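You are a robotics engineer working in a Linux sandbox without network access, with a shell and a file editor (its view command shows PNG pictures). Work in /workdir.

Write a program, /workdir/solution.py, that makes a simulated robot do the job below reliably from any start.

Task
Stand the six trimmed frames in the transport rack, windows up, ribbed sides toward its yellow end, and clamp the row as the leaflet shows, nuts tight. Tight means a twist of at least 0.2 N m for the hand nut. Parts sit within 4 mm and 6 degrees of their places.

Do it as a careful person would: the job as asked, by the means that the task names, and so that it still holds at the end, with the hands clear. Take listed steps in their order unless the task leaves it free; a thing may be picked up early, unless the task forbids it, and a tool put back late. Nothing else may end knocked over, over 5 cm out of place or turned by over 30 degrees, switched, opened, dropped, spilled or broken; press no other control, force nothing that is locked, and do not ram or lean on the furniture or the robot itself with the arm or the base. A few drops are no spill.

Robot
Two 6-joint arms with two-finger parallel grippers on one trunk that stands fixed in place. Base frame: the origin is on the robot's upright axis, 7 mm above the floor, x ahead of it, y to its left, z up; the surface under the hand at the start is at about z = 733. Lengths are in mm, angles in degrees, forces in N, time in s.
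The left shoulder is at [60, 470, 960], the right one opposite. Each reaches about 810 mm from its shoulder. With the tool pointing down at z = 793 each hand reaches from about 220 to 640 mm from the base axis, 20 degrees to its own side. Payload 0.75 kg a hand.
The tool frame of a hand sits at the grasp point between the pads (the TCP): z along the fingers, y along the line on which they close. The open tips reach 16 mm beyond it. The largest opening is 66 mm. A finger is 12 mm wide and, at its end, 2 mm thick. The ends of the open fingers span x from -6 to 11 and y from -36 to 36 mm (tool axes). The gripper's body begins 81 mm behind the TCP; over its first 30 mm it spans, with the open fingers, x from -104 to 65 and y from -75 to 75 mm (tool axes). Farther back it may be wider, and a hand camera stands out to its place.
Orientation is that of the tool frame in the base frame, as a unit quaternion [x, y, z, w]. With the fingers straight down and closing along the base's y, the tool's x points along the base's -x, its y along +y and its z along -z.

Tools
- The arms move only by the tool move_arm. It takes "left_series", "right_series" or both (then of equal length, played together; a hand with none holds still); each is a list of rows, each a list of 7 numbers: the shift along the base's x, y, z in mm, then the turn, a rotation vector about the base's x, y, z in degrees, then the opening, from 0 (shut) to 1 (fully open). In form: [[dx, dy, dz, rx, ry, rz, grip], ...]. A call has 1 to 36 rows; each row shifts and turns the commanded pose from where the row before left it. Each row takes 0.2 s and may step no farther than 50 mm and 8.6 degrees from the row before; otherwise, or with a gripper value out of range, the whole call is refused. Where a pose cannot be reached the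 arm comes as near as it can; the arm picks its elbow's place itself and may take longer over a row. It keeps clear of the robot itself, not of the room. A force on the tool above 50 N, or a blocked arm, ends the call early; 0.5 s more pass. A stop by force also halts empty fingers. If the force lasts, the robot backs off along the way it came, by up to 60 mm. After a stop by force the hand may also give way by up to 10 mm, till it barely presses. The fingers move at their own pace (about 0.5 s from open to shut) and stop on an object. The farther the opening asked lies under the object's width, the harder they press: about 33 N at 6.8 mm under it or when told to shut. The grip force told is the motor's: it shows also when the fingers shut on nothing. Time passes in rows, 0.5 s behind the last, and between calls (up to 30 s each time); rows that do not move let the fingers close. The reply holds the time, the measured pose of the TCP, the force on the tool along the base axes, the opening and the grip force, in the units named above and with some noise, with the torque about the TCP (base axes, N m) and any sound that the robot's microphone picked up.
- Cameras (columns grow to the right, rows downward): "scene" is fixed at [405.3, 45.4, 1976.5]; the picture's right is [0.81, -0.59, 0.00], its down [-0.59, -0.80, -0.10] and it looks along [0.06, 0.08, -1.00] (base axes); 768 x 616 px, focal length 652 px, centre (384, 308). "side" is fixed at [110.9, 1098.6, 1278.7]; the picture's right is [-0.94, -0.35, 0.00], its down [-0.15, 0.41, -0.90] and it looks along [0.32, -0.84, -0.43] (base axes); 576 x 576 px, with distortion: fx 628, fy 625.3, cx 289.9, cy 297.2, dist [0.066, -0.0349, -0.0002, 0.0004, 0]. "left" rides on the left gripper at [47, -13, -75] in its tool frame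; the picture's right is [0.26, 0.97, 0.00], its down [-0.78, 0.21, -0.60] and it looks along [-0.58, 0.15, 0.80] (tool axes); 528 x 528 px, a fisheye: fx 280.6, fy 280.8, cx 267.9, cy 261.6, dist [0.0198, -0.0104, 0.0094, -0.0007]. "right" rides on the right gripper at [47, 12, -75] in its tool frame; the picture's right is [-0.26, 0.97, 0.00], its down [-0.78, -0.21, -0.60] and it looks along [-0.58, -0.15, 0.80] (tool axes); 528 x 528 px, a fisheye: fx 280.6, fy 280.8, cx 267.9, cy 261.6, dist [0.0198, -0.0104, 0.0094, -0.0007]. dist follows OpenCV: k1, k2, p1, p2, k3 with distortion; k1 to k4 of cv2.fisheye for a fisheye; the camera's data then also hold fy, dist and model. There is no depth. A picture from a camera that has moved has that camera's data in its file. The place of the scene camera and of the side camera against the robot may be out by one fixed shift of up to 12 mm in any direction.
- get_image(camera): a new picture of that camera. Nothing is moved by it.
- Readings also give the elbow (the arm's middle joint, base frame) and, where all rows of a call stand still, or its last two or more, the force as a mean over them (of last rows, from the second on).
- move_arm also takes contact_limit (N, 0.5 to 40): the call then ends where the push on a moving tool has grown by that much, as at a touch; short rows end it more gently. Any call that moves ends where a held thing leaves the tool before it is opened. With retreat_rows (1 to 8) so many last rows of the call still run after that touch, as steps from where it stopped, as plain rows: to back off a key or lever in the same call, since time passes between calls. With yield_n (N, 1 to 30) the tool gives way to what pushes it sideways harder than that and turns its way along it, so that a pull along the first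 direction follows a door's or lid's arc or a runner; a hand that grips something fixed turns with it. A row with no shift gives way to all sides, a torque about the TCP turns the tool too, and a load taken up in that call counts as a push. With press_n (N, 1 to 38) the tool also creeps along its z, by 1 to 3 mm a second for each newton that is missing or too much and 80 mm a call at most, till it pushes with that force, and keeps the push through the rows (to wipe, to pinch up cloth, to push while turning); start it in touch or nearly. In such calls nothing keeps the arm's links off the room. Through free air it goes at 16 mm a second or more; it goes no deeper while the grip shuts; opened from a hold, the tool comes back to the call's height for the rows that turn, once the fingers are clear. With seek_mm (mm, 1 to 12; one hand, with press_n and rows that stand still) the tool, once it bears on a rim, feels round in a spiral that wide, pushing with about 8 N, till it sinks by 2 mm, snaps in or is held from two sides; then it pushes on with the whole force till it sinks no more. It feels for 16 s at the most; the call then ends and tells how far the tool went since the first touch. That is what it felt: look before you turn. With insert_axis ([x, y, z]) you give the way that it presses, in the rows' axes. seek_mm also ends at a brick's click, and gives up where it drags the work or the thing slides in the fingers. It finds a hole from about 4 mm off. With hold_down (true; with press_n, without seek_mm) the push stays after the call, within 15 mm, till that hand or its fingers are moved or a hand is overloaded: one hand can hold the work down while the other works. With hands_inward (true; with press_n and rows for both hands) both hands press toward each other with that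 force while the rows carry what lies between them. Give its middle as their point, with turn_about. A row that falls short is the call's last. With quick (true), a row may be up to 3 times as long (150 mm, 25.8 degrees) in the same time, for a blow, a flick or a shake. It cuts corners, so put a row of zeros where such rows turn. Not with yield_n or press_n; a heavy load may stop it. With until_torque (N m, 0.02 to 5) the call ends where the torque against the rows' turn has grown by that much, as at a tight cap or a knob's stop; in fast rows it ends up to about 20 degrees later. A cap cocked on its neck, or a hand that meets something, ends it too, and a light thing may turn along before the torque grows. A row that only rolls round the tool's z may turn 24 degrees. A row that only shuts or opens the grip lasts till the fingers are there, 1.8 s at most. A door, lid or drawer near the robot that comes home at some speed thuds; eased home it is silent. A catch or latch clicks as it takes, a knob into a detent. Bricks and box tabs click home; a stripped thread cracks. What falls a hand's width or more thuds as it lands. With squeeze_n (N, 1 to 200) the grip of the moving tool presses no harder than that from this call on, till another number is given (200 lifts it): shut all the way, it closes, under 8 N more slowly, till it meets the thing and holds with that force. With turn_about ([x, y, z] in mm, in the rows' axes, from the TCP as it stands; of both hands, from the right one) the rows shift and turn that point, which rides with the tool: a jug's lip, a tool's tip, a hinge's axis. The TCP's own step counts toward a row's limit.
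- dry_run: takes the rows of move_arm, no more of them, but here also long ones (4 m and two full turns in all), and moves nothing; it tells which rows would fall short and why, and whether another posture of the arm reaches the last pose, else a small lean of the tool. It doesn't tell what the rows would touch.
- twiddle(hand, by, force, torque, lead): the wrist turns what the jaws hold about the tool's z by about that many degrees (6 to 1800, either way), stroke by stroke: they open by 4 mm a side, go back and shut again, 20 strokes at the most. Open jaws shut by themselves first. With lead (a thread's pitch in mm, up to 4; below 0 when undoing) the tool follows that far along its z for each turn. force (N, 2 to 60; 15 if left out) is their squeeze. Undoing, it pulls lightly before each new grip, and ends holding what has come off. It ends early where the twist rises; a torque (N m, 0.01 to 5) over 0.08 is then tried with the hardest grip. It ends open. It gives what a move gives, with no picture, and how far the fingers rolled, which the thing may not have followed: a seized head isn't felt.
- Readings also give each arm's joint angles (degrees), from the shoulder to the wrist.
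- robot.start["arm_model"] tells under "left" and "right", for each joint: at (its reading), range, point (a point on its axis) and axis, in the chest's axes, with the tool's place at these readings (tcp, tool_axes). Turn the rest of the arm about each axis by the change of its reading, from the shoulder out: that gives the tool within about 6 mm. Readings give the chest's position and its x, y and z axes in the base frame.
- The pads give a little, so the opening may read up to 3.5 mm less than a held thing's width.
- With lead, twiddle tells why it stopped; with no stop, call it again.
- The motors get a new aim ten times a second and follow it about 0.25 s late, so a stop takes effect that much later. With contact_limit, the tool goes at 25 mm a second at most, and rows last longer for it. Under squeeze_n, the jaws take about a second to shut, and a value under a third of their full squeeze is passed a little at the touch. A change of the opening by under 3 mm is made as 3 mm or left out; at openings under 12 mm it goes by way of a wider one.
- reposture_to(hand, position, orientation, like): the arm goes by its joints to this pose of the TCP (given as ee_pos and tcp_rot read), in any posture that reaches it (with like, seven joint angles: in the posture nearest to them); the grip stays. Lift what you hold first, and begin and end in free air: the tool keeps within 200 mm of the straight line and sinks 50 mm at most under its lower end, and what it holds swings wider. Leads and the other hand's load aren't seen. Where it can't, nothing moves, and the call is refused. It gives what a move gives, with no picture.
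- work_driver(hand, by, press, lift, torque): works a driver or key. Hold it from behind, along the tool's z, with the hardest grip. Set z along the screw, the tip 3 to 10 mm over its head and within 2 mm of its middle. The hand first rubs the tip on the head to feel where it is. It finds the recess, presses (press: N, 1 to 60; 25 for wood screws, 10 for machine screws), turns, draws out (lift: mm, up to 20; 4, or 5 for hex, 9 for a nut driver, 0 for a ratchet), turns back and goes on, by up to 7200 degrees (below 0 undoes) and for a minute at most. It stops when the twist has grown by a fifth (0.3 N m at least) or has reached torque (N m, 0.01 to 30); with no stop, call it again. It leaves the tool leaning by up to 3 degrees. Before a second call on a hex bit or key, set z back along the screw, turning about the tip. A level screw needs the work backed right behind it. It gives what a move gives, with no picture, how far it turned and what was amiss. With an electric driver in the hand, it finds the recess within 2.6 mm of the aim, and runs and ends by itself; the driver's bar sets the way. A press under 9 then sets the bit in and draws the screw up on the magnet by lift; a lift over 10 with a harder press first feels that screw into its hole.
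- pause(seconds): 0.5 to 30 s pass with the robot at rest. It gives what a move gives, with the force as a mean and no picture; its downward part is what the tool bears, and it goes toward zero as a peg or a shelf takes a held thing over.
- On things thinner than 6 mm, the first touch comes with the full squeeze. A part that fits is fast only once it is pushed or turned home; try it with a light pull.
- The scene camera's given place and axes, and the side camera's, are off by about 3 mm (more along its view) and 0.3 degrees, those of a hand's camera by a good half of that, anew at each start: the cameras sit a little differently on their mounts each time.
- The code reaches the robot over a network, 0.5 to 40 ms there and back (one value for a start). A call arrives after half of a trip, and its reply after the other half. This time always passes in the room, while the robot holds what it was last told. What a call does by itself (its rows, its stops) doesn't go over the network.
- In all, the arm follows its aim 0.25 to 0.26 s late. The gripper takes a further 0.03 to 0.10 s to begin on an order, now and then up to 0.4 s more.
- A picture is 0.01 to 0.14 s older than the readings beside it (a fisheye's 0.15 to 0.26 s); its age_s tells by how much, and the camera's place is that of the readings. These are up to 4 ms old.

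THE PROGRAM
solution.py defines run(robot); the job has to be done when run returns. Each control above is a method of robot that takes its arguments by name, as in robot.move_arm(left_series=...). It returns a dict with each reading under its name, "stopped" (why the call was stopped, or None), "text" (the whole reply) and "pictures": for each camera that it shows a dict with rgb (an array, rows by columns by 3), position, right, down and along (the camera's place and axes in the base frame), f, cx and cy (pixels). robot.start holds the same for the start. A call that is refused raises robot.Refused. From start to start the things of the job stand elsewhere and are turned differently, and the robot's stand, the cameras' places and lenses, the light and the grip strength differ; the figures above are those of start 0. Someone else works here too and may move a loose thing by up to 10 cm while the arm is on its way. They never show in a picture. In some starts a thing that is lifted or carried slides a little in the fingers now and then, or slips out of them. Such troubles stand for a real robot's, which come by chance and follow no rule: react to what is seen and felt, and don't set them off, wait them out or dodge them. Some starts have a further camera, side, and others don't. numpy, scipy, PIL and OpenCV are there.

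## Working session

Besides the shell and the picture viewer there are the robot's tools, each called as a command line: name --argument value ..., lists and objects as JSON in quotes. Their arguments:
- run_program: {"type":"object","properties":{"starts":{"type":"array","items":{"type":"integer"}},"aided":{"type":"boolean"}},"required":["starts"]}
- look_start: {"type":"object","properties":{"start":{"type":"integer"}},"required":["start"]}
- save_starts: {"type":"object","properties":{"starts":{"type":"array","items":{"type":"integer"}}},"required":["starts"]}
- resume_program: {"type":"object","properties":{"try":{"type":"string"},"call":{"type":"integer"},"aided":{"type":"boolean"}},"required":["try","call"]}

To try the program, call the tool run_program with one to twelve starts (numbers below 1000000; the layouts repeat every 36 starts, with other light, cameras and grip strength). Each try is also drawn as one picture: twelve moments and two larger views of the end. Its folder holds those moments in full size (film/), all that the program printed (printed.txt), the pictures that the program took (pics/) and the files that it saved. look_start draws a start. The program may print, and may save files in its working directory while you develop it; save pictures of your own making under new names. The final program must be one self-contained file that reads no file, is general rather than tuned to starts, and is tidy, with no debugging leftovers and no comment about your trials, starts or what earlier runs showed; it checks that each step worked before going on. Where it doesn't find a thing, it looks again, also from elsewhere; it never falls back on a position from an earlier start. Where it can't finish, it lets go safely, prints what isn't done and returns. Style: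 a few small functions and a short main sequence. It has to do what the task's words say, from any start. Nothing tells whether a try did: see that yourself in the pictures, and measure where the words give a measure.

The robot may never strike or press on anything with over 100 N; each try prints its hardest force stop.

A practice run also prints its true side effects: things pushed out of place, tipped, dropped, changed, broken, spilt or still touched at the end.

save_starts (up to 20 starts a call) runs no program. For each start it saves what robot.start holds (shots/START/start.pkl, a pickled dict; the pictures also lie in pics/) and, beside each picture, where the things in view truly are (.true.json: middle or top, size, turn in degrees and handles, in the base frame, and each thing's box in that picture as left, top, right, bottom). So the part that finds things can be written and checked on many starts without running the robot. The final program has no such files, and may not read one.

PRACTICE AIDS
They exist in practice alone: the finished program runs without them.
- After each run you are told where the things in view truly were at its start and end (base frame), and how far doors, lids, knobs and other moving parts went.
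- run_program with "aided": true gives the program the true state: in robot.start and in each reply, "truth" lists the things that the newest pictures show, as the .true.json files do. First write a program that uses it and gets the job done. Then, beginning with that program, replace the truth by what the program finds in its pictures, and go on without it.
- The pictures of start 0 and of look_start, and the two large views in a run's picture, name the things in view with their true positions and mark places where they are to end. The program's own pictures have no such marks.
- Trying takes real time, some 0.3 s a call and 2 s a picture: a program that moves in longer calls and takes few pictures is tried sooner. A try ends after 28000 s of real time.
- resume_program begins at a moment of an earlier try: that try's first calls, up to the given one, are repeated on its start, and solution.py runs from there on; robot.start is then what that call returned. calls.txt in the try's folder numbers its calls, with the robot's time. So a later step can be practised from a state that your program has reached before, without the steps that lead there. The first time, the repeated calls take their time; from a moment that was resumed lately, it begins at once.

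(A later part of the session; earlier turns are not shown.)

```bash
cd /workdir; cat src/4_vision.py
```

```text
# ---------------------------------------------------------------- what is believed, and pictures

JITTER, POOR_FIT = np.array([.3, .3, .3, .08, .08, .08]), .37


class World:
    """The robot, the things, and a Gaussian belief about everything that is not known exactly."""

    def __init__(self, robot):
        self.robot, self.things, self.colours, self.last_shot = robot, [], COLOURS.copy(), {}
        self.state, self.cov, self.setbacks = np.zeros(0), np.zeros((0, 0)), 0
        self.height = self.depends_on = self.unknowns([10])
        self.scene_error = self.unknowns([6, 6, 8, .3, .3, .3])
        self.jitters = [self.unknowns(JITTER) for _ in range(3)]
        self.arms = [Arm(self, "left"), Arm(self, "right")]
        self.pose_errors = [self.unknowns(np.zeros(6)) for _ in range(17)]
        self.first_cov = self.cov.copy()

    def unknowns(self, sigma):
        index = len(self.state) + np.arange(len(sigma))
        self.state, self.cov = np.pad(self.state, (0, len(sigma))), np.pad(self.cov, (0, len(sigma)))
        self.reset(index, sigma)
        return index

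    def reset(self, index, sigma):
        self.state[index] = self.cov[index] = self.cov[:, index] = 0
        self.loosen(index, sigma)

    def loosen(self, index, sigma):
        self.cov[index, index] += np.square(sigma) + 1e-8

    def frame(self, state):
        """The table top."""
        return pose((740 + state[..., self.height]) * Z)

    @property
    def table(self):
        return self.frame(self.state)

    @property
    def rack(self):
        return self.things[0]

    def all(self, kind):
        return [thing for thing in self.things if thing.kind == kind]

    def solids(self, without=None):
        fixed = [(SHAPES["table"], self.table), (SHAPES["platform"], pose())]
        return fixed + [(thing.shape, thing.pose) for thing in self.things if thing is not without]


class Thing:
    """A rigid thing that rests on the table or rides on the rack or in a hand."""

    def __init__(self, world, kind, M, sigma):
        self.world, self.kind, self.seat = world, kind, None
        self.error = next(error for error in world.pose_errors if all(error is not t.error for t in world.things))
        self.put(M, world, sigma)
        world.things.append(self)

    def put(self, M, carrier, sigma):
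        self.carrier, self.local = carrier, inv(carrier.frame(self.world.state)) @ M
        self.freedom, self.depends_on = np.sign(sigma), np.r_[self.error, carrier.depends_on]
        self.pivot = place_of(self.local) * (carrier not in self.world.arms)
        self.shape = SHAPES["squashed pad" if self.kind == "pad" and carrier in self.world.arms else self.kind]
        self.world.reset(self.error, sigma)

    def doubt(self, shift, angle):
        self.world.loosen(self.error, self.freedom * np.repeat([shift, angle], 3))

    def frame(self, state):
        error = pose(self.pivot + state[..., self.error[:3]], state[..., self.error[3:]]) @ pose(-self.pivot)
        return self.carrier.frame(state) @ error @ self.local

    @property
    def pose(self):
        return self.frame(self.world.state)


class Shot:
    """A picture with its lens and the arms' postures."""

    def __init__(self, world, arm=None):
        name, at_rest = arm.name if arm else "scene", world.robot.pause(seconds=.5)
        for one in world.arms:
            one.note(at_rest)
        data = world.robot.get_image(camera=name)["pictures"][name]
        self.world, self.arm, self.rgb = world, arm, cv2.GaussianBlur(np.float32(data["rgb"]), (0, 0), .7)
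        self.focal, self.centre = np.array([data["f"], data.get("fy", data["f"])]), np.array([data["cx"], data["cy"]])
        self.bulge = [*data["dist"][::-1], 1] if arm else None
        self.told = pose(data["position"], spin_of(np.transpose([data["right"], data["down"], data["along"]])))
        self.postures = {one: (one.read, one.opening) for one in world.arms}
        self.jitter, world.last_shot[arm] = world.jitters[0], self
        self.clear = self.clear_view()

    def imagined(self, q):
        """What this hand's camera would take in from another posture."""
        view, arm = copy.copy(self), self.arm
        view.postures = {arm: (q - arm.offsets, 66), arm.other: (arm.other.read, arm.other.opening)}
        view.clear = view.clear_view()
        return view

    def distance(self, M):
        """From the hand's camera; the scene camera counts as near to everything."""
        return gap(self.pose, M)[0] if self.arm else 0

    def blurred(self, sigma):
        return cv2.GaussianBlur(self.rgb, (0, 0), sigma)

    def frame(self, state):
        if self.arm:
            error = state[..., self.arm.mount_error]
            nominal = self.arm.fk(self.postures[self.arm][0] + state[..., self.arm.joint_error]) @ self.arm.mount
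        else:
            error, nominal = state[..., self.world.scene_error], self.told
        error = error + state[..., self.jitter]
        return nominal @ pose(error[..., :3], error[..., 3:])

    @property
    def pose(self):
        return self.frame(self.world.state)

    def project(self, points):
        """Pixels of points in the camera's frame."""
        radius = np.hypot(points[..., 0], points[..., 1]) + 1e-9
        angle = np.arctan2(radius, points[..., 2]).clip(0, 1.5)
        size = angle * np.polyval(self.bulge, angle ** 2) if self.arm else np.tan(angle)
        return self.centre + self.focal * points[..., :2] * (size / radius)[..., None]

    def pixels(self, points):
        return self.project(apply(inv(self.pose), points))

    def clear_view(self):
        """1 where neither an arm nor the rim of the lens is in the way."""
        mask = np.full(self.rgb.shape[:2], not self.arm, np.uint8)
        cv2.circle(mask, self.centre.astype(int).tolist(), 295, 1, -1)
        to_camera = inv(self.pose)
        for arm, (read, opening) in self.postures.items():
            for block in arm.blocks(read + arm.offsets, opening):
                local = apply(to_camera, block)
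                local = local[(unit(local)[:, 2] > .4) & (local[:, 2] > 12)]
                if len(local):
                    cv2.fillConvexPoly(mask, cv2.convexHull(np.int32(self.project(local))), 0)
        return cv2.erode(mask, np.ones((11, 11)), borderValue=0)


def lookup(image, pixels):
    flat = np.float32(pixels).reshape(-1, 2)
    rows = np.pad(flat, ((0, 512 - len(flat) % 512), (0, 0))).reshape(-1, 512, 2)
    values = cv2.remap(image, rows, None, cv2.INTER_LINEAR).reshape(-1, *image.shape[2:])
    return values[:len(flat)].reshape(pixels.shape[:-1] + image.shape[2:])


def first_hit(solids, eye, points):
    """Depth and paint of what is seen from the eye toward each point."""
    rays = unit(points - eye)
    depth, paint = np.full(len(rays), 1e5), np.full(len(rays), WALL)
    for shape, M in solids:
        new_depth, new_paint = shape.hit((eye - place_of(M)) @ M[:3, :3], rays @ M[:3, :3])
        depth, paint = np.minimum(depth, new_depth), np.where(new_depth < depth, new_paint, paint)
    return depth, paint


def visible_edges(thing, eye, solids):
    """Edge points of a thing between two paints, neither a black face that mirrors: places, sideways steps, paints."""
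    M = thing.pose
    local_eye = (eye - place_of(M)) @ M[:3, :3]
    points, along = thing.shape.edges(local_eye, np.clip(norm(local_eye) / 55, 2, 7))
    distance = norm(points - local_eye, axis=1)
    aside = np.cross(along, unit(points - local_eye))
    steep, aside = norm(aside, axis=1) > .2, unit(aside) * (distance[:, None] / 280).clip(0, 2)
    probes = apply(M, np.vstack([points, points + aside, points - aside]))
    depth, paint = (v.reshape(3, -1) for v in first_hit(solids, eye, probes))
    mirrors = (paint[1:] == BLACK) & (depth[1:] < distance - 3 * norm(aside, axis=1))
    keep = steep & (depth[0] > distance - .5) & (paint[1] != paint[2]) & ~mirrors.any(0)
    return points[keep], aside[keep], paint[1:, keep]


class Outline:
    """The edges of one thing as one picture should show them; near edges are measured in larger pixels."""

    def __init__(self, shot, thing, solids):
        world, eye, self.shot, self.thing = shot.world, place_of(shot.pose), shot, thing
        self.points, aside, paints = visible_edges(thing, eye, solids)
        places = apply(thing.pose, np.array([self.points, self.points + aside]))
        (here, beside), (a, b) = shot.pixels(places), world.colours[paints]
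        self.contrast = unit(unit(a) - unit(b) + (a - b) / norm(a + b, axis=1, keepdims=True))
        self.normals = unit(beside - here) * (180 / norm(places[0] - eye, axis=1, keepdims=True)).clip(1, 3)
        self.shiny = (paints == STEEL).any(0)
        seen = np.flatnonzero((lookup(shot.clear, here) > 0) & (a != b).any(1))
        self.keep(np.sort(seen[np.unique(np.c_[here // 4, self.normals > 0][seen], axis=0, return_index=True)[1]]))
        camera = np.r_[shot.arm.joint_error, shot.arm.mount_error] if shot.arm else world.scene_error
        self.index = np.unique(np.r_[camera, thing.depends_on, shot.jitter])
        self.trust = 1 / (.5 + len(self.points) / 120)

    def keep(self, some):
        self.points, self.normals = self.points[some], self.normals[some]
        self.contrast, self.shiny = self.contrast[some], self.shiny[some]

    def pixels(self, state):
        return self.shot.project(apply(inv(self.shot.frame(state)) @ self.thing.frame(state), self.points))

    def slopes(self, state):
        """How far each edge moves across itself, in pixels, per unit of each unknown."""
        result = np.zeros((len(self.points), len(state)))
        moved = self.pixels(state + .01 * np.eye(len(state))[self.index]) - self.pixels(state)
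        result[:, self.index] = ((moved * self.normals).sum(2) / (self.normals ** 2).sum(1)).T / .01
        return result

    def strength(self, image, pixels, width):
        step = lookup(image, pixels + width * self.normals) - lookup(image, pixels - width * self.normals)
        return np.where(self.shiny, .6 * norm(step, axis=-1), (step * self.contrast).sum(-1))

    def match(self, reach):
        """For each edge point: how far off the picture's edge lies, and whether there is one."""
        shifts = np.arange(-reach - 1, reach + 1.1, .5)
        profile = self.strength(self.shot.rgb, self.pixels(self.shot.world.state) + shifts[:, None, None] * self.normals, 1)
        peaks = profile[2:-2] * (profile[2:-2] >= np.maximum(profile[1:-3], profile[3:-1]))
        best = (peaks * np.exp(-.5 * (shifts[2:-2, None] / reach) ** 2)).argmax(0) + 2
        before, peak, after = (profile[best + d, np.arange(len(best))] for d in (-2, 0, 2))
        return shifts[best] + np.clip(.5 * (after - before) / (2 * peak - before - after).clip(1e-6), -.5, .5), peaks.max(0) > 6

    def fitting(self):
        miss, found = self.match(4)
        return found & (abs(miss) < 1.3)


def outlines_of(shots, things):
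    solids = shots[0].world.solids()
    outlines = (Outline(shot, thing, solids) for shot in shots for thing in things)
    return [outline for outline in outlines if len(outline.points) >= 8]


def fitting_edges(shots, things):
    return np.concatenate([[], *[outline.fitting() for outline in outlines_of(shots, things)]])


def hunt(shots, things):
    """Shift the belief to where the things fit the blurred pictures best, by a narrowing random search."""
    world, outlines = shots[0].world, outlines_of(shots, things)
    if not outlines:
        return
    total, (variances, axes) = sum(len(o.points) for o in outlines), np.linalg.eigh(world.cov)
    for outline in outlines:
        outline.keep(slice(None, None, 1 + total // 300))
    root, slopes = axes * np.sqrt(variances.clip(0)), np.vstack([o.slopes(world.state) for o in outlines])
    _, sizes, ways = np.linalg.svd(slopes @ root / len(slopes) ** .5, full_matrices=False)
    root, spread = root @ ways[sizes > .2].T, norm(sizes)
    best, scale = np.zeros((1, root.shape[1])), 1.2
    while scale * spread > 1:
        blur, count = np.clip(scale * spread / 3, 1, 6), int(np.clip(250 * scale * spread, 500, 4000))
        draws = np.vstack([best, RNG.choice(best, count) + scale * RNG.normal(size=(count, root.shape[1]))])
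        strengths = [o.strength(o.shot.blurred(blur), o.pixels(world.state + draws @ root.T), blur) for o in outlines]
        cost = (.003 + .5 / total) * (draws ** 2).sum(1) - np.tanh(np.hstack(strengths) / 30).mean(1)
        best, scale = np.pad(draws[np.argsort(cost)[:10]], ((0, 3), (0, 0))), scale * .55
    world.state = world.state + root @ best[0]


def fit_edges(world, outlines, prior, reach):
    """One robust Kalman step from the prior; returns the covariance that goes with it."""
    if not outlines:
        world.state = prior
        return world.cov
    slopes = np.vstack([o.slopes(world.state) for o in outlines])
    miss, found = np.hstack([o.match(reach) for o in outlines])
    trust = found * np.concatenate([np.full(len(o.points), o.trust) for o in outlines])
    target, left = miss + slopes @ (world.state - prior), miss
    for _ in range(5):
        weighted = slopes.T * trust / (1 + (3 * left / reach) ** 2)
        cov = np.linalg.solve(np.eye(len(prior)) + world.cov @ (weighted @ slopes), world.cov)
        step = cov @ (weighted @ target)
        left = target - slopes @ step
    world.state = prior + step
    return (cov + cov.T) / 2


def absorb(shots, focus=()):
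    """Improve the belief by up to three pictures, after a search for the things in focus."""
    world = shots[0].world
    for shot, jitter in zip(shots, world.jitters):
        shot.jitter = jitter
        world.reset(jitter, JITTER)
    for thing in world.things:
        thing.doubt(.12, .04)
    prior = world.state.copy()
    hunt(shots, focus)
    fit_edges(world, outlines_of(shots, world.things), prior, 5)
    outlines = outlines_of(shots, world.things)
    for reach in (3, 2, 2):
        cov = fit_edges(world, outlines, prior, reach)
        outlines = [outline for outline in outlines if outline.fitting().mean() > POOR_FIT]
    world.cov = cov


def spot(shots, thing, doubts):
    """Absorb pictures, starting over with the next doubt about the thing until it fits; returns the fit, 0 to 1."""
    world, results = thing.world, []
    before, group = (world.state, world.cov), [one for one in world.things if thing in (one, one.carrier)]
    for attempt, doubt in enumerate(doubts):
        world.state, world.cov = map(np.copy, before)
        thing.doubt(*doubt)
        absorb(shots, group)
        fit = np.mean([.5, *fitting_edges(shots, group)])
        results.append((fit - .1 * attempt, fit, world.state, world.cov))
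        if fit > .7:
            break
    _, fit, *after = max(results, key=first)
    world.state, world.cov = after if fit > POOR_FIT else before
    return fit
```

```bash
cd /workdir; cat src/5_find.py src/6_paths.py
```

```text
# ---------------------------------------------------------------- finding the things

AWAY = np.array([-45., -20, 100, 0, 90, 0])
LOOKOUTS = [((330, 560), (330, 480), -60), ((470, 620), (470, 560), 0), ((490, 540), (490, 500), 40),
            ((470, 460), (470, 440), 80), ((490, 380), (490, 380), 120), ((470, 300), (470, 320), 60),
            ((320, 380), (330, 340), -40), ((330, 200), (460, 0), -100), ((400, 130), (460, 20), 0),
            ((520, 210), (540, 60), 120)]


def lookout(arm, eye, target, roll):
    """A posture in which the camera looks down on the table from above all things."""
    table, side = place_of(arm.world.table), np.array([1, -arm.side, 1])
    postures = aimed(arm, table + side * (*eye, 400) + RNG.normal(size=(400, 3)) * 8, table + side * (*target, 0))
    postures = sorted(postures[in_reach(postures)], key=lambda q: abs(q[5] - roll))
    high = (q for q in postures if all(np.vstack(arm.blocks(on_way, 66)[:-1])[:, 2].min() > table[2] + 290
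                                       for on_way in np.linspace(arm.q, q, 10)[1:]))
    return next(high, arm.q)


def survey(world):
    """Pictures of the whole table: by the scene camera, then by both hands as they sweep over it."""
    follow({arm: [np.r_[arm.q[0], AWAY[1:]], AWAY] for arm in world.arms}, 50)
    shots = [Shot(world)]
    for views in zip(LOOKOUTS, LOOKOUTS[::-1]):
        follow({arm: [lookout(arm, *view)] for arm, view in zip(world.arms, views)}, 60)
        for arm in world.arms:
            arm.learn()
            shots.append(Shot(world, arm))
    return shots


def paints_in(shot):
    """The paint of each pixel; WALL where the view is not clear."""
    def looks(rgb):
        return np.concatenate([6 * unit(rgb + 8), np.log(norm(rgb, axis=-1, keepdims=True) + 20)], -1)

    table = table_colour(shot)
    samples = np.vstack([table / 2, table, COLOURS[BLACK:STEEL]])
    return cKDTree(looks(samples)).query(looks(shot.rgb))[1].clip(TABLE) * shot.clear


def table_colour(shot):
    rgb = np.vstack([shot.rgb[::4, ::4].reshape(-1, 3), shot.world.colours[TABLE]])
    return np.median(rgb[(rgb[:, 0] < .7 * rgb[:, 1]) & (rgb[:, 1] > 45)], axis=0)


class Evidence:
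    """For each cell of the space over the table, how well the pictures agree on each paint."""
    LOW, CELL, COUNT = np.array([130, -720, 7]), np.array([5, 5, 14]), np.array([175, 295, 13])

    def __init__(self, shots):
        self.shots, self.world, self.table = shots, shots[0].world, shots[0].world.table
        self.cells = self.LOW + self.CELL * grid(*map(np.arange, self.COUNT))
        votes = np.zeros((len(self.cells), len(COLOURS)), np.float32)
        for shot in shots:
            paints = paints_in(shot)
            column, row = np.int32(shot.pixels(apply(self.table, self.cells)) + .5).clip(0, np.flip(paints.shape) - 1).T
            votes[np.arange(len(votes)), paints[row, column]] += 1
        share = votes / (votes[:, TABLE:].sum(1, keepdims=True) + .05 * len(shots))
        share[:, [BLACK, WHITE, GREY]] += share[:, [GREY, GREY, WHITE]] * [.3, .7, .7]
        self.value = share - np.minimum(4 * share[:, [TABLE]], 1) * (share + .3)
        bare = cv2.erode(np.uint8(share[:, TABLE].reshape(self.COUNT)[..., 0] > .5), None)
        patches = cv2.findContours(bare, cv2.RETR_EXTERNAL, cv2.CHAIN_APPROX_SIMPLE)[0]
        rim = np.vstack([patch[:, 0, ::-1] for patch in patches if cv2.contourArea(patch) > 1000])
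        self.rim = self.LOW[:2] + self.CELL[:2] * rim

    def vacant(self, ruled_out):
        """For each cell: is it over the work top, and neither over a known thing nor over a place that is ruled out?"""
        plan, top = np.zeros(self.COUNT[:2], np.uint8), np.vstack([self.rim, self.rim + (150, 0)])
        known = [apply(thing.pose, thing.shape.corners) for thing in self.world.things if thing.kind != "board"]
        for area in [top] + known + ruled_out:
            corners = np.int32((area[:, :2] - self.LOW[:2]) / self.CELL[:2] + .5)
            cv2.fillConvexPoly(plan, cv2.convexHull(corners[:, ::-1].copy()), int(area is top))
        return np.repeat(plan.ravel(), self.COUNT[2])[:, None]

    def index(self, points):
        steps = np.int32((points - self.LOW) / self.CELL + .5)
        return np.ravel_multi_index(np.moveaxis(steps, -1, 0), self.COUNT, mode="clip")

    def search(self, shape, rest, ruled_out):
        """Score and pose of the best place for a shape that rests this way: its paint inside it, not around it."""
        value, (pairs, paints) = np.where(self.vacant(ruled_out), self.value, -.3), self.probes(shape, rest)
        likely = (self.cells[:, 2] <= pairs[0, :, 2].max() + 1) * value[:, paints[0]].clip(0) ** 3 + 1e-9
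        poses = pose(RNG.choice(self.cells, 15000, p=likely / likely.sum()) * (1, 1, 0))
        anchors = RNG.choice(pairs[0, paints == paints[0]], len(poses))
        poses = (poses @ turn(Z, RNG.uniform(0, 360, len(poses))) @ pose(anchors * (-1, -1, 0)))[:, None]
        for used, kept in zip((18, 36, 60, 90, 120, 240, 360, 360, 360), (200, 80, 40, 20, 8, 4, 2, 1, 1)):
            inside, outside = (value[self.index(apply(poses, side[:used])), paints[:used]] for side in pairs)
            scores = (inside - outside / 2).mean(2)
            best = poses[np.arange(len(poses)), scores.argmax(1)][np.argsort(-scores.max(1))[:kept]]
            x, y, angle = RNG.normal(size=(3, kept, 30)) * RNG.random((3, kept, 30)) * (np.arange(30) > 0) * 120 / used ** .5
            angle = angle * 80 / np.ptp(shape.corners) + 180 * (np.arange(30) > 26)
            poses = best[:, None] @ pose(np.stack([x, y, 0 * x], -1), angle[..., None] * Z)
        return scores.max(), self.table @ best[0] @ rest

    def probes(self, shape, rest):
        """Pairs of points just inside and just outside the shape, as many across each of its axes, and their paints."""
        corners = apply(rest, shape.corners)
        points = RNG.uniform(corners.min(0), corners.max(0), (20000, 3))
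        points[:, 2] = self.cells[self.index(points), 2]
        inside, axes = apply(inv(rest), points), RNG.integers(3, size=len(points))
        outside = inside + np.eye(3)[axes] * RNG.choice([-12, 12], (len(points), 1))
        across = (shape.distance(inside) < 0) & (shape.distance(outside) > 1) & (apply(rest, outside)[:, 2] > 0)
        paints = shape.paint[(abs(inside[:, None] - shape.mid) - shape.half).max(2).argmin(1)]
        paints = np.where(paints == YELLOW, YELLOW, shape.paint[0])
        groups = [np.flatnonzero(across & (paints == paint) & (axes == axis))
                  for paint in np.unique(paints)[::-1] for axis in range(3)]
        some = np.transpose([np.resize(group, 360) for group in groups if len(group)]).ravel()
        return apply(rest, np.array([inside[some], outside[some]])), paints[some]


def resting(kind, tip=0, height=0):
    """The pose of a thing that is tipped about its x and rests over the table's origin."""
    return pose((height - apply(turn(X, tip), SHAPES[kind].corners)[:, 2].min()) * Z) @ turn(X, tip)


STOCK = {"rack": (1, [(0,)]), "leaflet": (1, [(60,)]), "pad": (2, [(0,)]), "bar": (1, [(0,)]),
         "frame": (6, [(90,), (0,)]), "board": (1, [(0,)]), "tube": (2, [(0, 10)]), "nut": (2, [(0,)])}
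ON_TABLE, TURNED_ROUND = np.array([2, 2, 0, 0, 0, 1]), pose(-14 * Z, 180 * Y)


def nearest(shots, M):
    return sorted(shots, key=lambda shot: shot.distance(M))


def leeway(M):
    """How a loose thing may differ from a pose: in all ways unless it lies level."""
    return ON_TABLE + (abs(M[2, :3]).max() < 1 - 1e-9)


def lookalikes(thing):
    """A standing frame has much the same outline when it faces the other way."""
    return [thing.pose] + [thing.pose @ TURNED_ROUND] * int(thing.kind == "frame" and thing.pose[2, 1] > .9)


def try_out(shots, kind, M):
    """Fit a thing to the edges near a pose; returns by how many points the fitting edges lead, their share, the pose."""
    world = shots[0].world
    before, world.cov = (world.state.copy(), world.cov), world.cov / 1000
    thing = Thing(world, kind, M, 4 * leeway(M))
    near = nearest(shots, M)[:10]
    hunt(near, [thing])
    fitting = fitting_edges(near, [thing])
    M = world.things.pop().pose
    world.state, world.cov = before
    return (fitting - .4).sum(), fitting.sum() / (len(fitting) + 30), M


def pick_out(evidence, kind, guesses=()):
    """Add the most convincing thing of this kind to the world, if there is one."""
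    shape, tried = SHAPES[kind], [try_out(evidence.shots, kind, M) for M in guesses]
    while len(tried) < 5 and max(tried, key=first, default=(0, 0))[1] < .6 - .05 * len(tried):
        ruled_out = [apply(M, shape.corners) for _, share, M in tried[len(guesses):] if share < .2]
        score, M = max((evidence.search(shape, resting(kind, *way), ruled_out) for way in STOCK[kind][1]), key=first)
        tried.append(try_out(evidence.shots, kind, M) if score > .16 else (-np.inf, 0, M))
    _, share, M = max(tried, key=first)
    if share > .3:
        Thing(evidence.world, kind, M, 4 * leeway(M))


def refit(world, shots):
    for thing in world.things:
        if not thing.seat:
            thing.doubt(6, 2)
    for shot in nearest(shots, world.rack.pose):
        absorb([shot])


def complete(evidence, kinds):
    for kind in kinds:
        for _ in range(STOCK[kind][0] - len(evidence.world.all(kind))):
            pick_out(evidence, kind)


def find_things(world, shots, kinds):
    """Confirm each loose thing where it was, or else find it anew, and add those that are missing."""
    evidence = Evidence(shots)
    world.area = Delaunay(evidence.rim)
    for _ in range(2):
        for thing in [thing for thing in world.things[1:] if not thing.seat]:
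            world.things.remove(thing)
            pick_out(evidence, thing.kind, lookalikes(thing))
        complete(evidence, kinds)


def get_bearings(world, shots):
    """Calibrate the arms from scratch, first by what the scene camera shows, then by the brighter things."""
    world.things, world.state, world.cov = [], 0 * world.state, world.first_cov.copy()
    world.colours[TABLE] = table_colour(shots[0])
    complete(Evidence(shots[:1]), ["rack", "leaflet", "bar", "pad", "board", "nut"])
    if not world.all("rack"):
        raise Trouble("the rack is not to be seen")
    spot(shots[:1], world.rack, [(10, 3)] * 3)
    for arm in world.arms:
        own = [shot for shot in nearest(shots, world.rack.pose) if shot.arm is arm]
        hunt(own, world.things)
        for shot in own:
            absorb([shot])
    find_things(world, shots, [kind for kind in STOCK if kind != "frame"])
    world.cov = world.first_cov.copy()


# ---------------------------------------------------------------- free space, paths and views

SPARE, BACK_OFF, DOUBTS = 6, pose(-45 * Z), [(1, 1), (4, 4), (10, 10)]


class Space:
    """The room that an arm has, as it is believed now; the other arm may be thought of in another posture."""

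    def __init__(self, arm, without=None, other=None):
        self.arm, self.solids = arm, arm.world.solids(without or arm.held)
        corners = np.array([apply(M, shape.corners) for shape, M in self.solids])
        self.low, self.high = corners.min(1) - 45, corners.max(1) + 45
        self.other = cKDTree(np.vstack(arm.other.blocks(arm.other.q if other is None else other, 40)))
        carrying = arm.held and not without
        self.load = apply(inv(arm.tool) @ arm.held.pose, arm.held.shape.points) if carrying else np.zeros((0, 3))

    def distances(self, points, table=True):
        """How far each point is from all things, 45 mm at most."""
        least = np.full(len(points), 45.)
        about = ((points.max(0, initial=-1e9) > self.low) & (points.min(0, initial=1e9) < self.high)).all(1)
        about[0] &= table
        for (shape, M), low, high in itertools.compress(zip(self.solids, self.low, self.high), about):
            near = ((points > low) & (points < high)).all(1)
            if near.any():
                least[near] = np.minimum(least[near], shape.distance((points[near] - place_of(M)) @ M[:3, :3]))
        return least

    def clearance(self, q, opening=None):
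        """The least distance of the arm and its load from anything; all but the fingertips get a margin."""
        blocks = self.arm.blocks(q, opening or self.arm.opening)
        tips = np.vstack(blocks[:4] + [apply(self.arm.fk(q), self.load)])
        points = np.vstack([tips] + blocks[4:])
        to_things = self.distances(points) - 4.5 * (np.arange(len(points)) >= len(tips))
        return min(to_things.min(), self.other.query(points[::3], distance_upper_bound=60)[0].min() - 20)

    def room(self, tool, width, slack=0):
        """The clearance of the open hand as it goes to a grasp and back."""
        least = np.inf
        for q in self.arm.ik(line(tool @ BACK_OFF @ pose(-22 * Z), tool, 3))[::-1]:
            if least > 0:
                least = min(least, self.clearance(q, width + SPARE) - .5 + slack)
        return least


def route(arm, goal):
    """Joint angles to pass through on a free way to the goal, found by growing a tree from each end."""
    space, ends = Space(arm), np.array([arm.q, goal])
    tight, places = np.array([space.clearance(q) - 1 for q in ends]), place_of(arm.fk(ends))

    def free(a, b, need=0):
        """Whether a leg gives things a wide berth; near the ends it may be narrower, the more so in need."""
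        share, length = 0, abs(b - a) @ [11, 11, 8, 5, 6, 3] + 1e-6
        while share < 1:
            q = a + share * (b - a)
            away, clearance = (norm(places - place_of(arm.fk(q)), axis=1) - need / 4).clip(0), space.clearance(q)
            if clearance < min(30, *(np.minimum(tight, 3000 / (100 + need)) + .15 * away)):
                return False
            share += max(8, clearance) / length
        return True

    def shortened(path):
        last = next(k for k in range(len(path) - 1, 0, -1) if k == 1 or free(path[0], path[k]))
        return [path[last]] + (shortened(path[last:]) if last < len(path) - 1 else [])

    if tight[1] < -6 or not in_reach(goal, slack=4):
        raise Trouble(f"the {arm.name} arm has no room at its goal")
    if free(*ends):
        return [goal]
    trees = [[ends[0]]], [[goal]]
    for attempt in range(1500):
        mine, theirs = trees[attempt % 2], trees[1 - attempt % 2]
        branch = mine[int(len(mine) * RNG.random() ** .6)]
        M, size = arm.fk(branch[-1]), RNG.uniform(15, 130)
        way = Z * RNG.uniform(0, 2) + (unit(arm.shoulder - place_of(M)) + RNG.normal(size=3)) * RNG.random() ** 2
        q = arm.ik(pose(size * unit(way)) @ M) + RNG.normal(size=6) * size / 8 * (RNG.random() < attempt / 600)
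        if in_reach(q, slack=2) and free(q, branch[-1], attempt):
            mine.append(branch + [q])
            partner = min(theirs, key=lambda path: norm(path[-1] - q) * RNG.random() / len(path))
            if free(partner[-1], q, attempt):
                path = mine[-1] + partner[::-1]
                return shortened(path[::-1] if attempt % 2 else path)
    raise Trouble(f"the {arm.name} arm finds no free way")


def travel(arm, goal):
    """Go to a posture on a free way, easing in and out of each leg."""
    if abs(goal - arm.q).max() > 1:
        for q in route(arm, goal):
            pace = 40 if arm.held else 90
            phase = np.linspace(0, np.pi, 3 + int(1.6 * norm((q - arm.q) * LEVERS) / pace))[1:, None]
            follow({arm: arm.q + (q - arm.q) * (1 - np.cos(phase)) / 2}, pace)
        arm.learn()


def aimed(arm, eyes, point):
    """Postures, rolled at random, in which the camera sees the point past the fingers from these places."""
    x, y, z = unit(point - eyes).T
    sight = pose(eyes) @ turn(Z, np.degrees(np.arctan2(y, x))) @ turn(Y, np.degrees(np.arccos(z)))
    return arm.ik(sight @ turn(Z, RNG.uniform(0, 360, len(eyes))) @ turn(X, -22) @ inv(arm.mount))


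def knowledge(view, thing):
    """The information that a view gives about the thing's pose."""
    outline = Outline(view, thing, thing.world.solids())
    slopes = outline.slopes(thing.world.state)[:, thing.error] * thing.freedom
    return slopes.T @ slopes * outline.trust


def viewpoints(arm, point, eyes):
    """Some free postures that look at the point, near ones first, and not from the side of these eyes."""
    sights = unit(RNG.normal(size=(3000, 3)) + .4 * Z)
    distance = RNG.uniform(150, 480, len(sights))
    postures, space = aimed(arm, point + sights * distance[:, None], point), Space(arm)
    effort = distance + norm(postures - arm.q, axis=1) / 3 - 70 * RNG.gumbel(size=len(sights))
    effort += sum(4000 * (sights @ unit(eye - point) - .7).clip(0) for eye in eyes)
    usable = in_reach(postures) & (sights[:, 2] > .1)
    free = (q for q in postures[usable][np.argsort(effort[usable])] if space.clearance(q, 66) > 32)
    return list(itertools.islice(free, 16)) or [arm.q]


def best_view(thing, point, taken):
    """The free arm and the posture whose picture, with those taken, would leave least doubt about the thing's corners."""
    world, known = thing.world, sum((knowledge(shot, thing) for shot in taken), np.eye(6))
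    slopes = apply(thing.frame(world.state + np.eye(len(world.state))[thing.error]) - thing.pose, thing.shape.corners)
    slopes = slopes.reshape(6, -1) * thing.freedom[:, None]

    def cost(arm, q):
        doubt = np.trace(slopes.T @ inv(known + knowledge(world.last_shot[arm].imagined(q), thing)) @ slopes)
        return np.log(doubt) + norm(q - arm.q) / 800

    views = [(cost(arm, q), arm, q) for arm in world.arms if not arm.held
             for q in viewpoints(arm, point, [place_of(shot.pose) for shot in taken])]
    return min(views, key=first)[1:]


def pictures_of(thing, point=None):
    """Two pictures of a thing by free hands, and one by the hand that holds it."""
    world, shots = thing.world, []
    for _ in range(2):
        arm, q = best_view(thing, apply(thing.pose, thing.shape.corners).mean(0) if point is None else point, shots)
        travel(arm, q)
        arm.grip(66)
        shots.append(Shot(world, arm))
    return shots + [Shot(world, arm) for arm in world.arms if arm.held]


def confirm(shots, *things):
    for thing in things:
        if spot(shots, thing, DOUBTS) < .45:
            raise Trouble(f"a {thing.kind} is not where it should be")


def glance(arm, thing):
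    """Whether the thing is where it should be, as seen by this hand from where it is."""
    return spot([Shot(arm.world, arm)], thing, [(.3, .3)]) > .55
```

```bash
cd /workdir; cat src/7_grasps.py; cat src/9_main.py; cat src/exp3.py src/hook.py
```

```text
# ---------------------------------------------------------------- grasps and stopovers

def grasps(point, closing, approach, width, tilts, cost=0, leans=(0,)):
    """Tool poses in a thing's frame, tilted about the closing line, with their widths and costs."""
    base = pose(point, spin_of(np.transpose([np.cross(closing, approach), closing, approach])))
    return [(base @ turn(X, lean) @ turn(Y, tilt) @ pose(-9 * Z, roll * Z), width, cost + (tilt / 70) ** 2 + abs(lean) / 12)
            for tilt, lean, roll in itertools.product(tilts, leans, (0, 180))]


def fitting(kind, *families):
    """Those grasps in which the open hand is clear of the thing itself."""
    body, distance = np.vstack(PALM + [apply(mount, CAMERA) for mount in MOUNTS.values()]), SHAPES[kind].distance
    good = [(M, width, cost) for M, width, cost in itertools.chain(*families) if distance(apply(M, body)).min() > 6
            and distance(apply(M, np.vstack(fingers(width + SPARE) + fingers(width + 2 * SPARE)))).min() > 1.5]
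    return [np.array(column) for column in zip(*good)]


SWEEP = range(-60, 61, 10)
GRASPS = {
    "frame": fitting("frame", *[grasps((x, 67, -10), Z, -Y, 16, SWEEP, abs(x) / 40) for x in (-35, 0, 25)],
                     *[grasps((x, 68, -s * 3 - 10), Y, s * Z, 14.5, SWEEP, 1 + abs(x) / 60)
                       for x in (-35, 0, 25) for s in (-1, 1)],
                     *[grasps((x, 30, s * -6 - 6), X, s * Z, 13, SWEEP, 3) for x in (-81.5, 81.5) for s in (-1, 1)],
                     grasps((0, 68, -5), Y, -Z, 19, range(-40, 41, 20), 3, (-20, -12, 12, 20)),
                     grasps((0, -74, 16), Y, -Z, 4, range(-30, 31, 15), 4, (-12, -6, 0, 6, 12))),
    "pad": fitting("pad", grasps((0, 0, 33), X, -Z, 18, SWEEP), grasps((0, 80, 37), X, -unit(Y + Z), 18, range(-30, 31, 5)),
                   *[grasps((0, y, 37), X, -Z, 18, range(-12, 13, 4)) for y in (34, 40, 46, 52)]),
    "tube": fitting("tube", *[grasps(z * Z, Y, -Z, 20, range(0, 91, 10), (68 - z) / 100) for z in (68, 40, 0)]),
    "bar": fitting("bar", *[grasps((x, 0, 3), Y, -Z, 30, range(-45, 46, 5), x / 12) for x in (0, 9, 18)],
                   *[grasps((x, 0, 3 + lean / 3.5), Y, -Z, 30 + lean / 6, range(-20, 21, 10), 2, (-lean, lean))
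                     for x in (0, 12) for lean in (7, 14, 20)]),
    "nut": fitting("nut", grasps(2.5 * Z, Y, -Z, 30, range(0, 71, 5))),
}
ROUND = turn(Z, np.arange(0, 360, 15))
SYMMETRIES = {"frame": pose()[None], "pad": pose(spin=180 * np.array([0 * X, X, Y, Z])), "bar": turn(Z, [0, 180]),
              "tube": np.vstack([ROUND, ROUND @ turn(X, 180)]), "nut": ROUND}


def strain(q, slack=0):
    """The cost of a set of postures that the arm has to glide between: a stretched arm is less exact."""
    cost = 15 / (q[..., 2] - 18).clip(1) + (q[..., 1] / 66) ** 16 + (q[..., 3] / 200) ** 2 + (q[..., 5] / 190) ** 6
    return np.where(in_reach(q, slack) & (abs(q - q[0]).max(-1) < 100), cost, np.inf).max(0)


Hold = collections.namedtuple("Hold", "cost arm grasp width slack slant", defaults=[0, None])


def holds_at(thing, M, *also, only=None):
    """For each arm and kind of grasp, or only for a hold that it has, the best hold on the thing at M that also
    reaches the further poses."""
    tools, widths, costs = (only.grasp[None], [only.width], [0]) if only else GRASPS[thing.kind]
    ways, holds, slack = SYMMETRIES[thing.kind] @ tools[:, None], {}, only.slack if only else 0
    needed = np.array([M @ ways @ BACK_OFF] + [place @ ways for place in (M, *also)])
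    for arm in [only.arm] if only else thing.world.arms:
        space, whims = Space(arm, thing, AWAY), RNG.random(len(tools)) * thing.world.setbacks / 3
        for k, strains in enumerate(strain(arm.ik(needed), slack)):
            for way in np.argsort(strains)[:np.isfinite(strains).sum()]:
                room = space.room(M @ ways[k, way], widths[k], slack)
                if room > 0:
                    hold = Hold(strains[way] + costs[k] / 2 + 4 / (room + 1) + whims[k], arm, ways[k, way], widths[k])
                    holds[arm, k] = min(holds.get((arm, k), hold), hold, key=first)
                if room > 3:
                    break
    return holds


def raised(M, height):
    return pose(height * Z) @ M


def in_shadow(world, M, start):
    """Whether a place is abreast of the rack, and so far beyond its middle or farther."""
    x, y, _ = np.moveaxis(place_of(inv(world.rack.pose) @ M), -1, 0)
    return (abs(x) < 240) & (y * np.sign(world.rack.pose[0, 1]) > start)


def stopovers(thing, count):
    """Poses in which the thing rests on free table."""
    world, corners = thing.world, thing.shape.corners + 8 * np.sign(thing.shape.corners)
    poses = pose(RNG.uniform((200, -600, 0), (720, 650, 0), (count, 3)), np.outer(RNG.uniform(0, 360, count), Z))
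    poses = world.table @ poses @ RNG.choice([resting(thing.kind, tip * (thing.kind == "frame")) for tip in (0, 90)], count)
    poses = poses[(world.area.find_simplex(apply(poses, corners)[..., :2]) >= 0).all(1)]
    space = Space(world.arms[0], thing)
    for point in thing.shape.surface(45):
        poses = poses[space.distances(apply(poses, point[None])[:, 0], table=False) > 22]
    return poses


def meeting_places(thing, count):
    """Poses in the air between the arms."""
    poses = pose(RNG.uniform((300, -120, 200), (520, 120, 380), (count, 3)), RNG.normal(size=(count, 3)) * 10)
    tips = RNG.uniform(0, 180 if thing.kind == "frame" else 360, count)
    return thing.world.table @ poses @ turn(Z, RNG.uniform(0, 360, count)) @ turn(X, tips)


def draw_holds(thing, holds, poses):
    """Draw holds for these poses, cheap ones more often; of those that may work: which pose, cost, hold, tool pose."""
    arm, costs = holds[0].arm, np.array([hold.cost for hold in holds])
    which = np.repeat(np.arange(len(poses)), 1 + 6000 // (len(poses) + 10))
    drawn = RNG.choice(len(holds), len(which), p=np.exp(-costs) / np.exp(-costs).sum())
    tools = poses[which] @ RNG.choice(SYMMETRIES[thing.kind], len(which)) @ np.array([hold.grasp for hold in holds])[drawn]
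    cost = costs[drawn] + strain(arm.ik(np.array([tools, tools @ BACK_OFF, raised(tools, 45)])))
    some, space, room = np.flatnonzero(np.isfinite(cost)), Space(arm, thing), np.full(len(cost), 45.)
    for point in RNG.choice(np.vstack(PALM + fingers(40)[4:]), 60):
        room[some] = np.minimum(room[some], space.distances(apply(tools[some], point[None])[:, 0]))
        some = some[room[some] > 6]
    return which[some], cost[some] + 10 / room[some], [holds[k] for k in drawn[some]], tools[some]


Exchange = collections.namedtuple("Exchange", "cost old new pose in_air")


def exchanges_by(thing, takes, leaves, in_air):
    """Changes from one of these holds of an arm to one of those, in the air or by way of the table, the cheapest first."""
    poses = meeting_places(thing, 8000) if in_air else stopovers(thing, 15000)
    which, cost, olds, old_tools = draw_holds(thing, takes, poses)
    cost += 0 if in_air else 1.5 + in_shadow(thing.world, poses[which], -160)
    pairs, more, news, new_tools = draw_holds(thing, leaves, poses[which])
    apart = norm(place_of((old_tools[pairs] - new_tools) @ pose(-40 * Z)), axis=1)
    cost = cost[pairs] + more + in_air * (110 / (apart + 1)) ** 3
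    for k in np.argsort(cost)[np.unique(np.int32(np.geomspace(1, len(cost) + 1.5, 300)))[:-1] - 1]:
        (old, old_tool), (new, new_tool) = ends = (olds[pairs[k]], old_tools[pairs[k]]), (news[k], new_tools[k])
        rooms = (Space(hold.arm, thing, other.arm.ik(its_tool) if in_air else AWAY).room(tool, hold.width, hold.slack)
                 for (hold, tool), (other, its_tool) in (ends, ends[::-1]))
        if all(room > 10 * in_air for room in rooms):
            M = old_tool @ inv(old.grasp)
            if not in_air or Space(old.arm, thing).distances(apply(M, thing.shape.points)).min() > 25:
                yield Exchange(cost[k], old, new._replace(grasp=inv(M) @ new_tool), M, in_air)


def exchanges(thing, takes, leaves, count=1, ways=(False, True)):
    """So many exchanges of each sort, the cheapest first."""
    found = []
    for giver, taker, in_air in itertools.product(thing.world.arms, thing.world.arms, ways):
        old, new = [hold for hold in takes if hold.arm is giver], [hold for hold in leaves if hold.arm is taker]
        if old and new and not (in_air and (giver is taker or thing.kind in ("bar", "nut"))):
            found += itertools.islice(exchanges_by(thing, old, new, in_air), count)
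    return sorted(found, key=first)


def any_holds(thing):
    return [Hold(cost / 4, arm, grasp, width) for arm in thing.world.arms for grasp, width, cost in zip(*GRASPS[thing.kind])]


def next_exchanges(thing, hold, leaves):
    """The beginnings of the shortest chains of up to three exchanges that lead from a hold to one of those."""
    for _ in range(3):
        swaps = exchanges(thing, [hold], leaves) or exchanges(thing, [hold], leaves)
        if swaps:
            return swaps
        leaves = [swap.old._replace(cost=swap.cost) for swap in exchanges(thing, any_holds(thing), leaves, 30)]
    return []


# ---------------------------------------------------------------- the job

def look_around(world):
    shots = survey(world)
    if any(thing.seat for thing in world.things):
        spot(nearest(shots, world.rack.pose)[:3], world.rack, [(2, 1), (10, 4), (30, 10), (60, 20)])
    else:
        get_bearings(world, shots)
    refit(world, shots)
    find_things(world, shots, STOCK)
    refit(world, shots)
    for kind, (count, _) in STOCK.items():
        if len(world.all(kind)) < count:
            raise Trouble(f"a {kind} is not to be seen")


def withdraw(arm):
    """Put down what the hand still holds and fold the arm away."""
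    with contextlib.suppress(Trouble):
        if arm.held and arm.opening > arm.width / 3 - 2:
            glide(arm, raised(arm.tool, 15))
            spot(pictures_of(arm.held), arm.held, DOUBTS)
            put_aside(arm)
    with contextlib.suppress(Trouble):
        if arm.held:
            lose(arm)
        arm.grip(max(arm.jaws, arm.width + SPARE))
        if Space(arm).clearance(arm.q) < 10:
            glide(arm, arm.tool @ BACK_OFF)
    with contextlib.suppress(Trouble):
        travel(arm, AWAY)


def empty_seats(world):
    return [seat for seat in SEATS if all(thing.seat is not seat for thing in world.things)]


def assemble(world):
    for seat in empty_seats(world):
        if seat.kind == "frame":
            clear_behind_rack(world)
        fill(world, seat)
    for nut in (world.all("nut") * 2)[:3]:
        tighten(nut)


def run(robot):
    world = World(robot)
    for arm in world.arms:
        arm.resync()
    for _ in range(10):
        try:
            look_around(world)
            assemble(world)
            print("The row is clamped.")
            return
        except (Trouble, robot.Refused) as trouble:
            print("Trouble:", trouble)
            world.setbacks += 1
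        finally:
            for arm in sorted(world.arms, key=lambda arm: bool(arm.held)):
                withdraw(arm)
    print("Not done:", *[f"a {seat.kind} is not in place," for seat in empty_seats(world)], "the nuts are not tight.")
import resource
def hd(h,M=None):
    T=h.grasp if M is None else M@h.grasp
    return '%s at%s z%s y%s c%.1f'%(h.arm.name,place_of(h.grasp@pose(9*Z)).round(),T[:3,2].round(1),T[:3,1].round(1),h.cost)
def wrap(name,before=None,after=None):
    f=globals()[name]
    def g(*a,**k):
        if before: before(*a,**k)
        r=f(*a,**k)
        if after: after(r,*a,**k)
        return r
    globals()[name]=g
def rel(thing):
    R=[t for t in Dev.all.values() if 'rack' in t['name']]
    c=[(norm(place_of(M-thing.pose)),i,M,t) for i,t in enumerate(Dev.truth) for k,M in [true_pose(t)] if k==thing.kind]
    R=[t for t in Dev.truth if 'rack' in t['name']] or R
    if R and c: return place_of(inv(true_pose(R[-1])[1])@min(c)[2]).round(1),min(c)[3].get('tilt',0),round(min(c)[3].get('yaw',0)-R[-1]['yaw'],1)
wrap('fill',lambda w,s:checkpoint(w,(s.kind,s.local[0,3].item())),lambda r,w,s:log('FILLED',s.kind,'cpu %d'%time.process_time(),'mem',resource.getrusage(0).ru_maxrss//1000))
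wrap('tighten',lambda n:checkpoint(n.world,'tighten'),lambda r,n:log('TIGHT'))
wrap('take',lambda t,h:log('TAKE',t.kind,place_of(t.pose).round(),hd(h,t.pose),h.arm.ik(t.pose@h.grasp).round()),lambda r,t,h:log('  taken open',h.arm.opening,'off',place_of(inv(h.grasp)@h.arm.grasp).round(1),spin_of(inv(h.grasp)@h.arm.grasp).round(1)))
wrap('next_exchanges',None,lambda rs,*a,**k:log('EXCHANGE',*[('air' if r.in_air else 'table',round(float(r.cost),1),place_of(r.pose).round().tolist(),hd(r.old,r.pose),hd(r.new,r.pose)) for r in rs[:1]]))
wrap('insert',lambda a,d,l:log('INSERT',a.name,a.ik(a.world.rack.pose@l@a.grasp).round()))
wrap('poke',None,lambda r,a,M,d:log('  poke %.1f'%r,(place_of(a.held.pose-M)@a.world.rack.pose[:3,:3])[:2].round(1)))
wrap('sits',None,lambda r,t,s,*a:log('  sits',r,place_of(inv(t.world.rack.pose)@t.pose).round(1),'true',*(rel(t) or ())))
wrap('turn_nut',None,lambda r,a,n,s,*k:log('  stroke',len(s),len(r)<(len(s)-1)//2,'z %.1f'%(inv(n.world.rack.pose)@n.pose)[2,3],*(rel(n) or ()),'T',*['%d'%(100*x) for x in r]))
wrap('withdraw',lambda a:log('WITHDRAW',a.name,a.held and a.held.kind))
def found(r,w):
    Dev.truth=list(Dev.all.values()); log('FOUND',*['%s%s'%(t.kind[:2],'?' if terr(t) is None else '%d/%d'%(norm(terr(t)[:3]),norm(terr(t)[3:])*(t.kind in('frame','rack')))) for t in w.things])
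wrap('look_around',None,found)
wrap('survey',lambda w:(Dev.all.clear(),checkpoint(w,'survey')))
wrap('thread_takes',None,lambda r,a:log('  thread',r,'rise %.1f'%(a.tool-Dev.before)[2,3]))
wrap('glide',lambda a,*k:setattr(Dev,'before',a.tool))
wrap('rub',lambda a,M:log('  rub'))
wrap('try_out',None,lambda r,s,k,M:len(s)<4 and k=='frame' and log('   try %.0f %.2f'%r[:2]))
def limit(w):
    Dev.looks=getattr(Dev,'looks',0)+1
    if Dev.looks>int(open('/workdir/dev/looks.txt').read()): raise RuntimeError('too many troubles')
wrap('look_around',limit)
def _ti(s,*a): Exception.__init__(s,*a); log('TROUBLE',*a,'@',*[f.name for f in traceback.extract_stack()[:-1] if f.name in globals() and f.name!='run'][-5:])
Trouble.__init__=_ti
_run=run; _World=World
def run(robot):
  global look_around
  try:
    cv2.setNumThreads(1); robot=Proxy(robot)
    if robot.start['time']>0:
        f=open('/workdir/dev/resume.txt').read().strip(); w=undump(f); w.robot=robot; Dev.calls=int(f.split('ck')[-1][:-4])
        _World.__new__=staticmethod(lambda c,*a:w if a else object.__new__(c)); _World.__init__=lambda s,r:None
        for a in w.arms: a.note(robot.start)
        if w.things and not os.path.exists('/workdir/dev/resume_look'):
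            la=look_around
            def look_around(w): globals()['look_around']=la
    _run(robot)
  except RuntimeError: pass
  except Exception: log(traceback.format_exc()); print(traceback.format_exc()[-500:])
  log('END cpu %d'%time.process_time())
import zlib, pickle, time, os, traceback
np.set_printoptions(suppress=True,precision=2,linewidth=200)
NAMES={'transport rack':('rack',(0,0,-95)),'trimmed frame':('frame',(7,0,0)),'foam pad':('pad',(0,0,0)),'spacer tube':('tube',(0,0,0)),'hold-down bar':('bar',(0,0,0)),'hand nut':('nut',(0,0,0)),'peg board':('board',(0,0,-20)),'leaflet':('leaflet',(0,-23.7,0.7))}
class Dev: n=0; calls=0; truth=[]; all={}; t0=time.time(); time=0; rt=0; reply=None; f=None; save=True; tries=0; files={}
def log(*a):
    if Dev.f is None: Dev.f=open('log.txt','w')
    print('[%d %.0fs %.0f/%.0f]'%(Dev.calls,Dev.time,Dev.rt,time.time()-Dev.t0),*a,file=Dev.f,flush=True)
def true_pose(t):
    k,o=NAMES[t['name']]; M=pose(t['centre'])@turn(Z,t.get('yaw',0))@turn(X,t.get('tilt',0))@pose(o)
    return k,(M@turn(X,60) if k=='leaflet' else M)
class Proxy:
    def __init__(s,r): s.r=r; s.start=r.start; s.Refused=r.Refused; s.see(r.start)
    def see(s,r):
        if r.get('truth') and r.get('pictures'):
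            Dev.truth=[t for t in r['truth'] if t['name'] in NAMES and abs(t['centre'][1])<750]
            for t in Dev.truth: Dev.all[t['name'],tuple(t['centre'])]=t
    def __getattr__(s,n):
        f=getattr(s.r,n)
        def g(**k):
            t=time.time(); r=f(**k); Dev.rt+=time.time()-t; Dev.calls+=1; Dev.time=r.get('time',Dev.time); s.see(r)
            if n!='get_image': Dev.reply=r
            extra={k:v for k,v in r.items() if not k.startswith(('left','right','chest')) and k not in('time','text','pictures','truth') and v}
            if set(extra)-{'stops so far'}: log('REPLY',{k:v for k,v in extra.items() if not k.startswith('stopped in')})
            return r
        return g
def rack_truth():
    R=[t for t in Dev.truth if 'rack' in t['name']]
    if R: Dev.rack=R[-1]
    return getattr(Dev,'rack',None)
def terr(thing):
    if not rack_truth(): return None
    R=true_pose(Dev.rack)[1]; D=R@inv(thing.world.rack.pose) if thing.kind!='rack' else pose(); E=D@thing.pose
    c=[(norm(place_of(M-E)),i,M,t) for i,t in enumerate(Dev.truth) for k,M in [true_pose(t)] if k==thing.kind]
    if not c or min(c)[0]>60: return None
    _,_,M,t=min(c); M=min(M@SYMMETRIES.get(thing.kind,pose()[None]),key=lambda M:gap(M,E)[1]); s=spin_of(E@inv(M))
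    if thing.kind in('tube','nut'): s=s-M[:3,2]*(s@M[:3,2])
    return np.r_[(place_of(E@inv(pose(NAMES[t['name']][1])))-t['centre'])@R[:3,:3],s@R[:3,:3]].round(1)
def picture(shot):
    im=cv2.resize((255*(shot.rgb[:,:,::-1]/255)**.7).astype(np.uint8),None,fx=2,fy=2,interpolation=cv2.INTER_CUBIC)
    for o in outlines_of([shot],shot.world.things):
        for p,ok in zip(o.pixels(shot.world.state),o.fitting()):
            x,y=np.round((p+.5)*2-1).astype(int); im[y-1:y+2,x-1:x+2]=(0,255,255) if ok else (255,0,255) if o.thing.kind=='nut' else (0,0,255)
    m=cv2.resize(shot.clear,None,fx=2,fy=2); im[cv2.morphologyEx(m,cv2.MORPH_GRADIENT,np.ones((2,2)))>0]=(255,128,0)
    return im[:1056,:1056] if shot.arm else cv2.resize(im,(1316,1056))
def draw(shots,name): cv2.imwrite(name+'.jpg',np.hstack([picture(s) for s in shots]),[1,88])
_absorb=absorb; _spot=spot
def absorb(shots,focus=()):
    _absorb(shots,focus); Dev.tries+=1
def spot(shots,thing,doubts):
    Dev.n+=1; name='v%04d_%d'%(Dev.calls,Dev.n%10); w=thing.world; b=thing.pose; Dev.tries=0; rack_truth()
    who=[f.name for f in traceback.extract_stack()[:-1] if f.name in('examine','approach','take','insert','sits','set_down','turn_nut','withdraw','look_around')][-1:]
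    if Dev.save and Dev.truth:
        r=w.robot; w.robot=None; pickle.dump(dump((w,shots,thing,doubts,Dev.truth,Dev.rack,who)),open(name+'.rec','wb')); w.robot=r
    fit=_spot(shots,thing,doubts)
    if Dev.save and fit<.6 and not Dev.truth: draw(shots,name)
    log('  ',name,*who,''.join(s.arm.name[0] if s.arm else 's' for s in shots),thing.kind,'%.2f'%fit+'+'*(Dev.tries-1),'moved %.1f %.1f'%gap(b,thing.pose),'err',terr(thing))
    return fit
def checkpoint(world,tag=''):
    r=world.robot; world.robot=None; pickle.dump(dump(world),open('ck%d.pkl'%Dev.calls,'wb')); world.robot=r; log('CHECKPOINT',tag)
import io
class Pk(pickle.Pickler):
    def persistent_id(s,o):
        if isinstance(o,Shape): return 'SHAPES[%r]'%[k for k,v in SHAPES.items() if v is o][0]
        if isinstance(o,np.ndarray) and o.size>200000:
            f=os.path.abspath('im%08x.png'%zlib.crc32(o))
            if not os.path.exists(f): cv2.imwrite(f,np.uint8(o.round()))
            return 'cv2.imread(%r,-1).astype(%r)'%(f,str(o.dtype))
        if isinstance(o,Seat): return 'SEATS[%d]'%[k for k,v in enumerate(SEATS) if v is o][0]
        return o.__name__ if isinstance(o,type) and globals().get(o.__name__) is o and o.__module__==__name__ else None
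class Un(pickle.Unpickler):
    def persistent_load(s,n): return eval(n)
def dump(o): b=io.BytesIO(); Pk(b).dump(o); return b.getvalue()
def undump(f): return Un(io.BytesIO(pickle.load(open(f,'rb')))).load()
```

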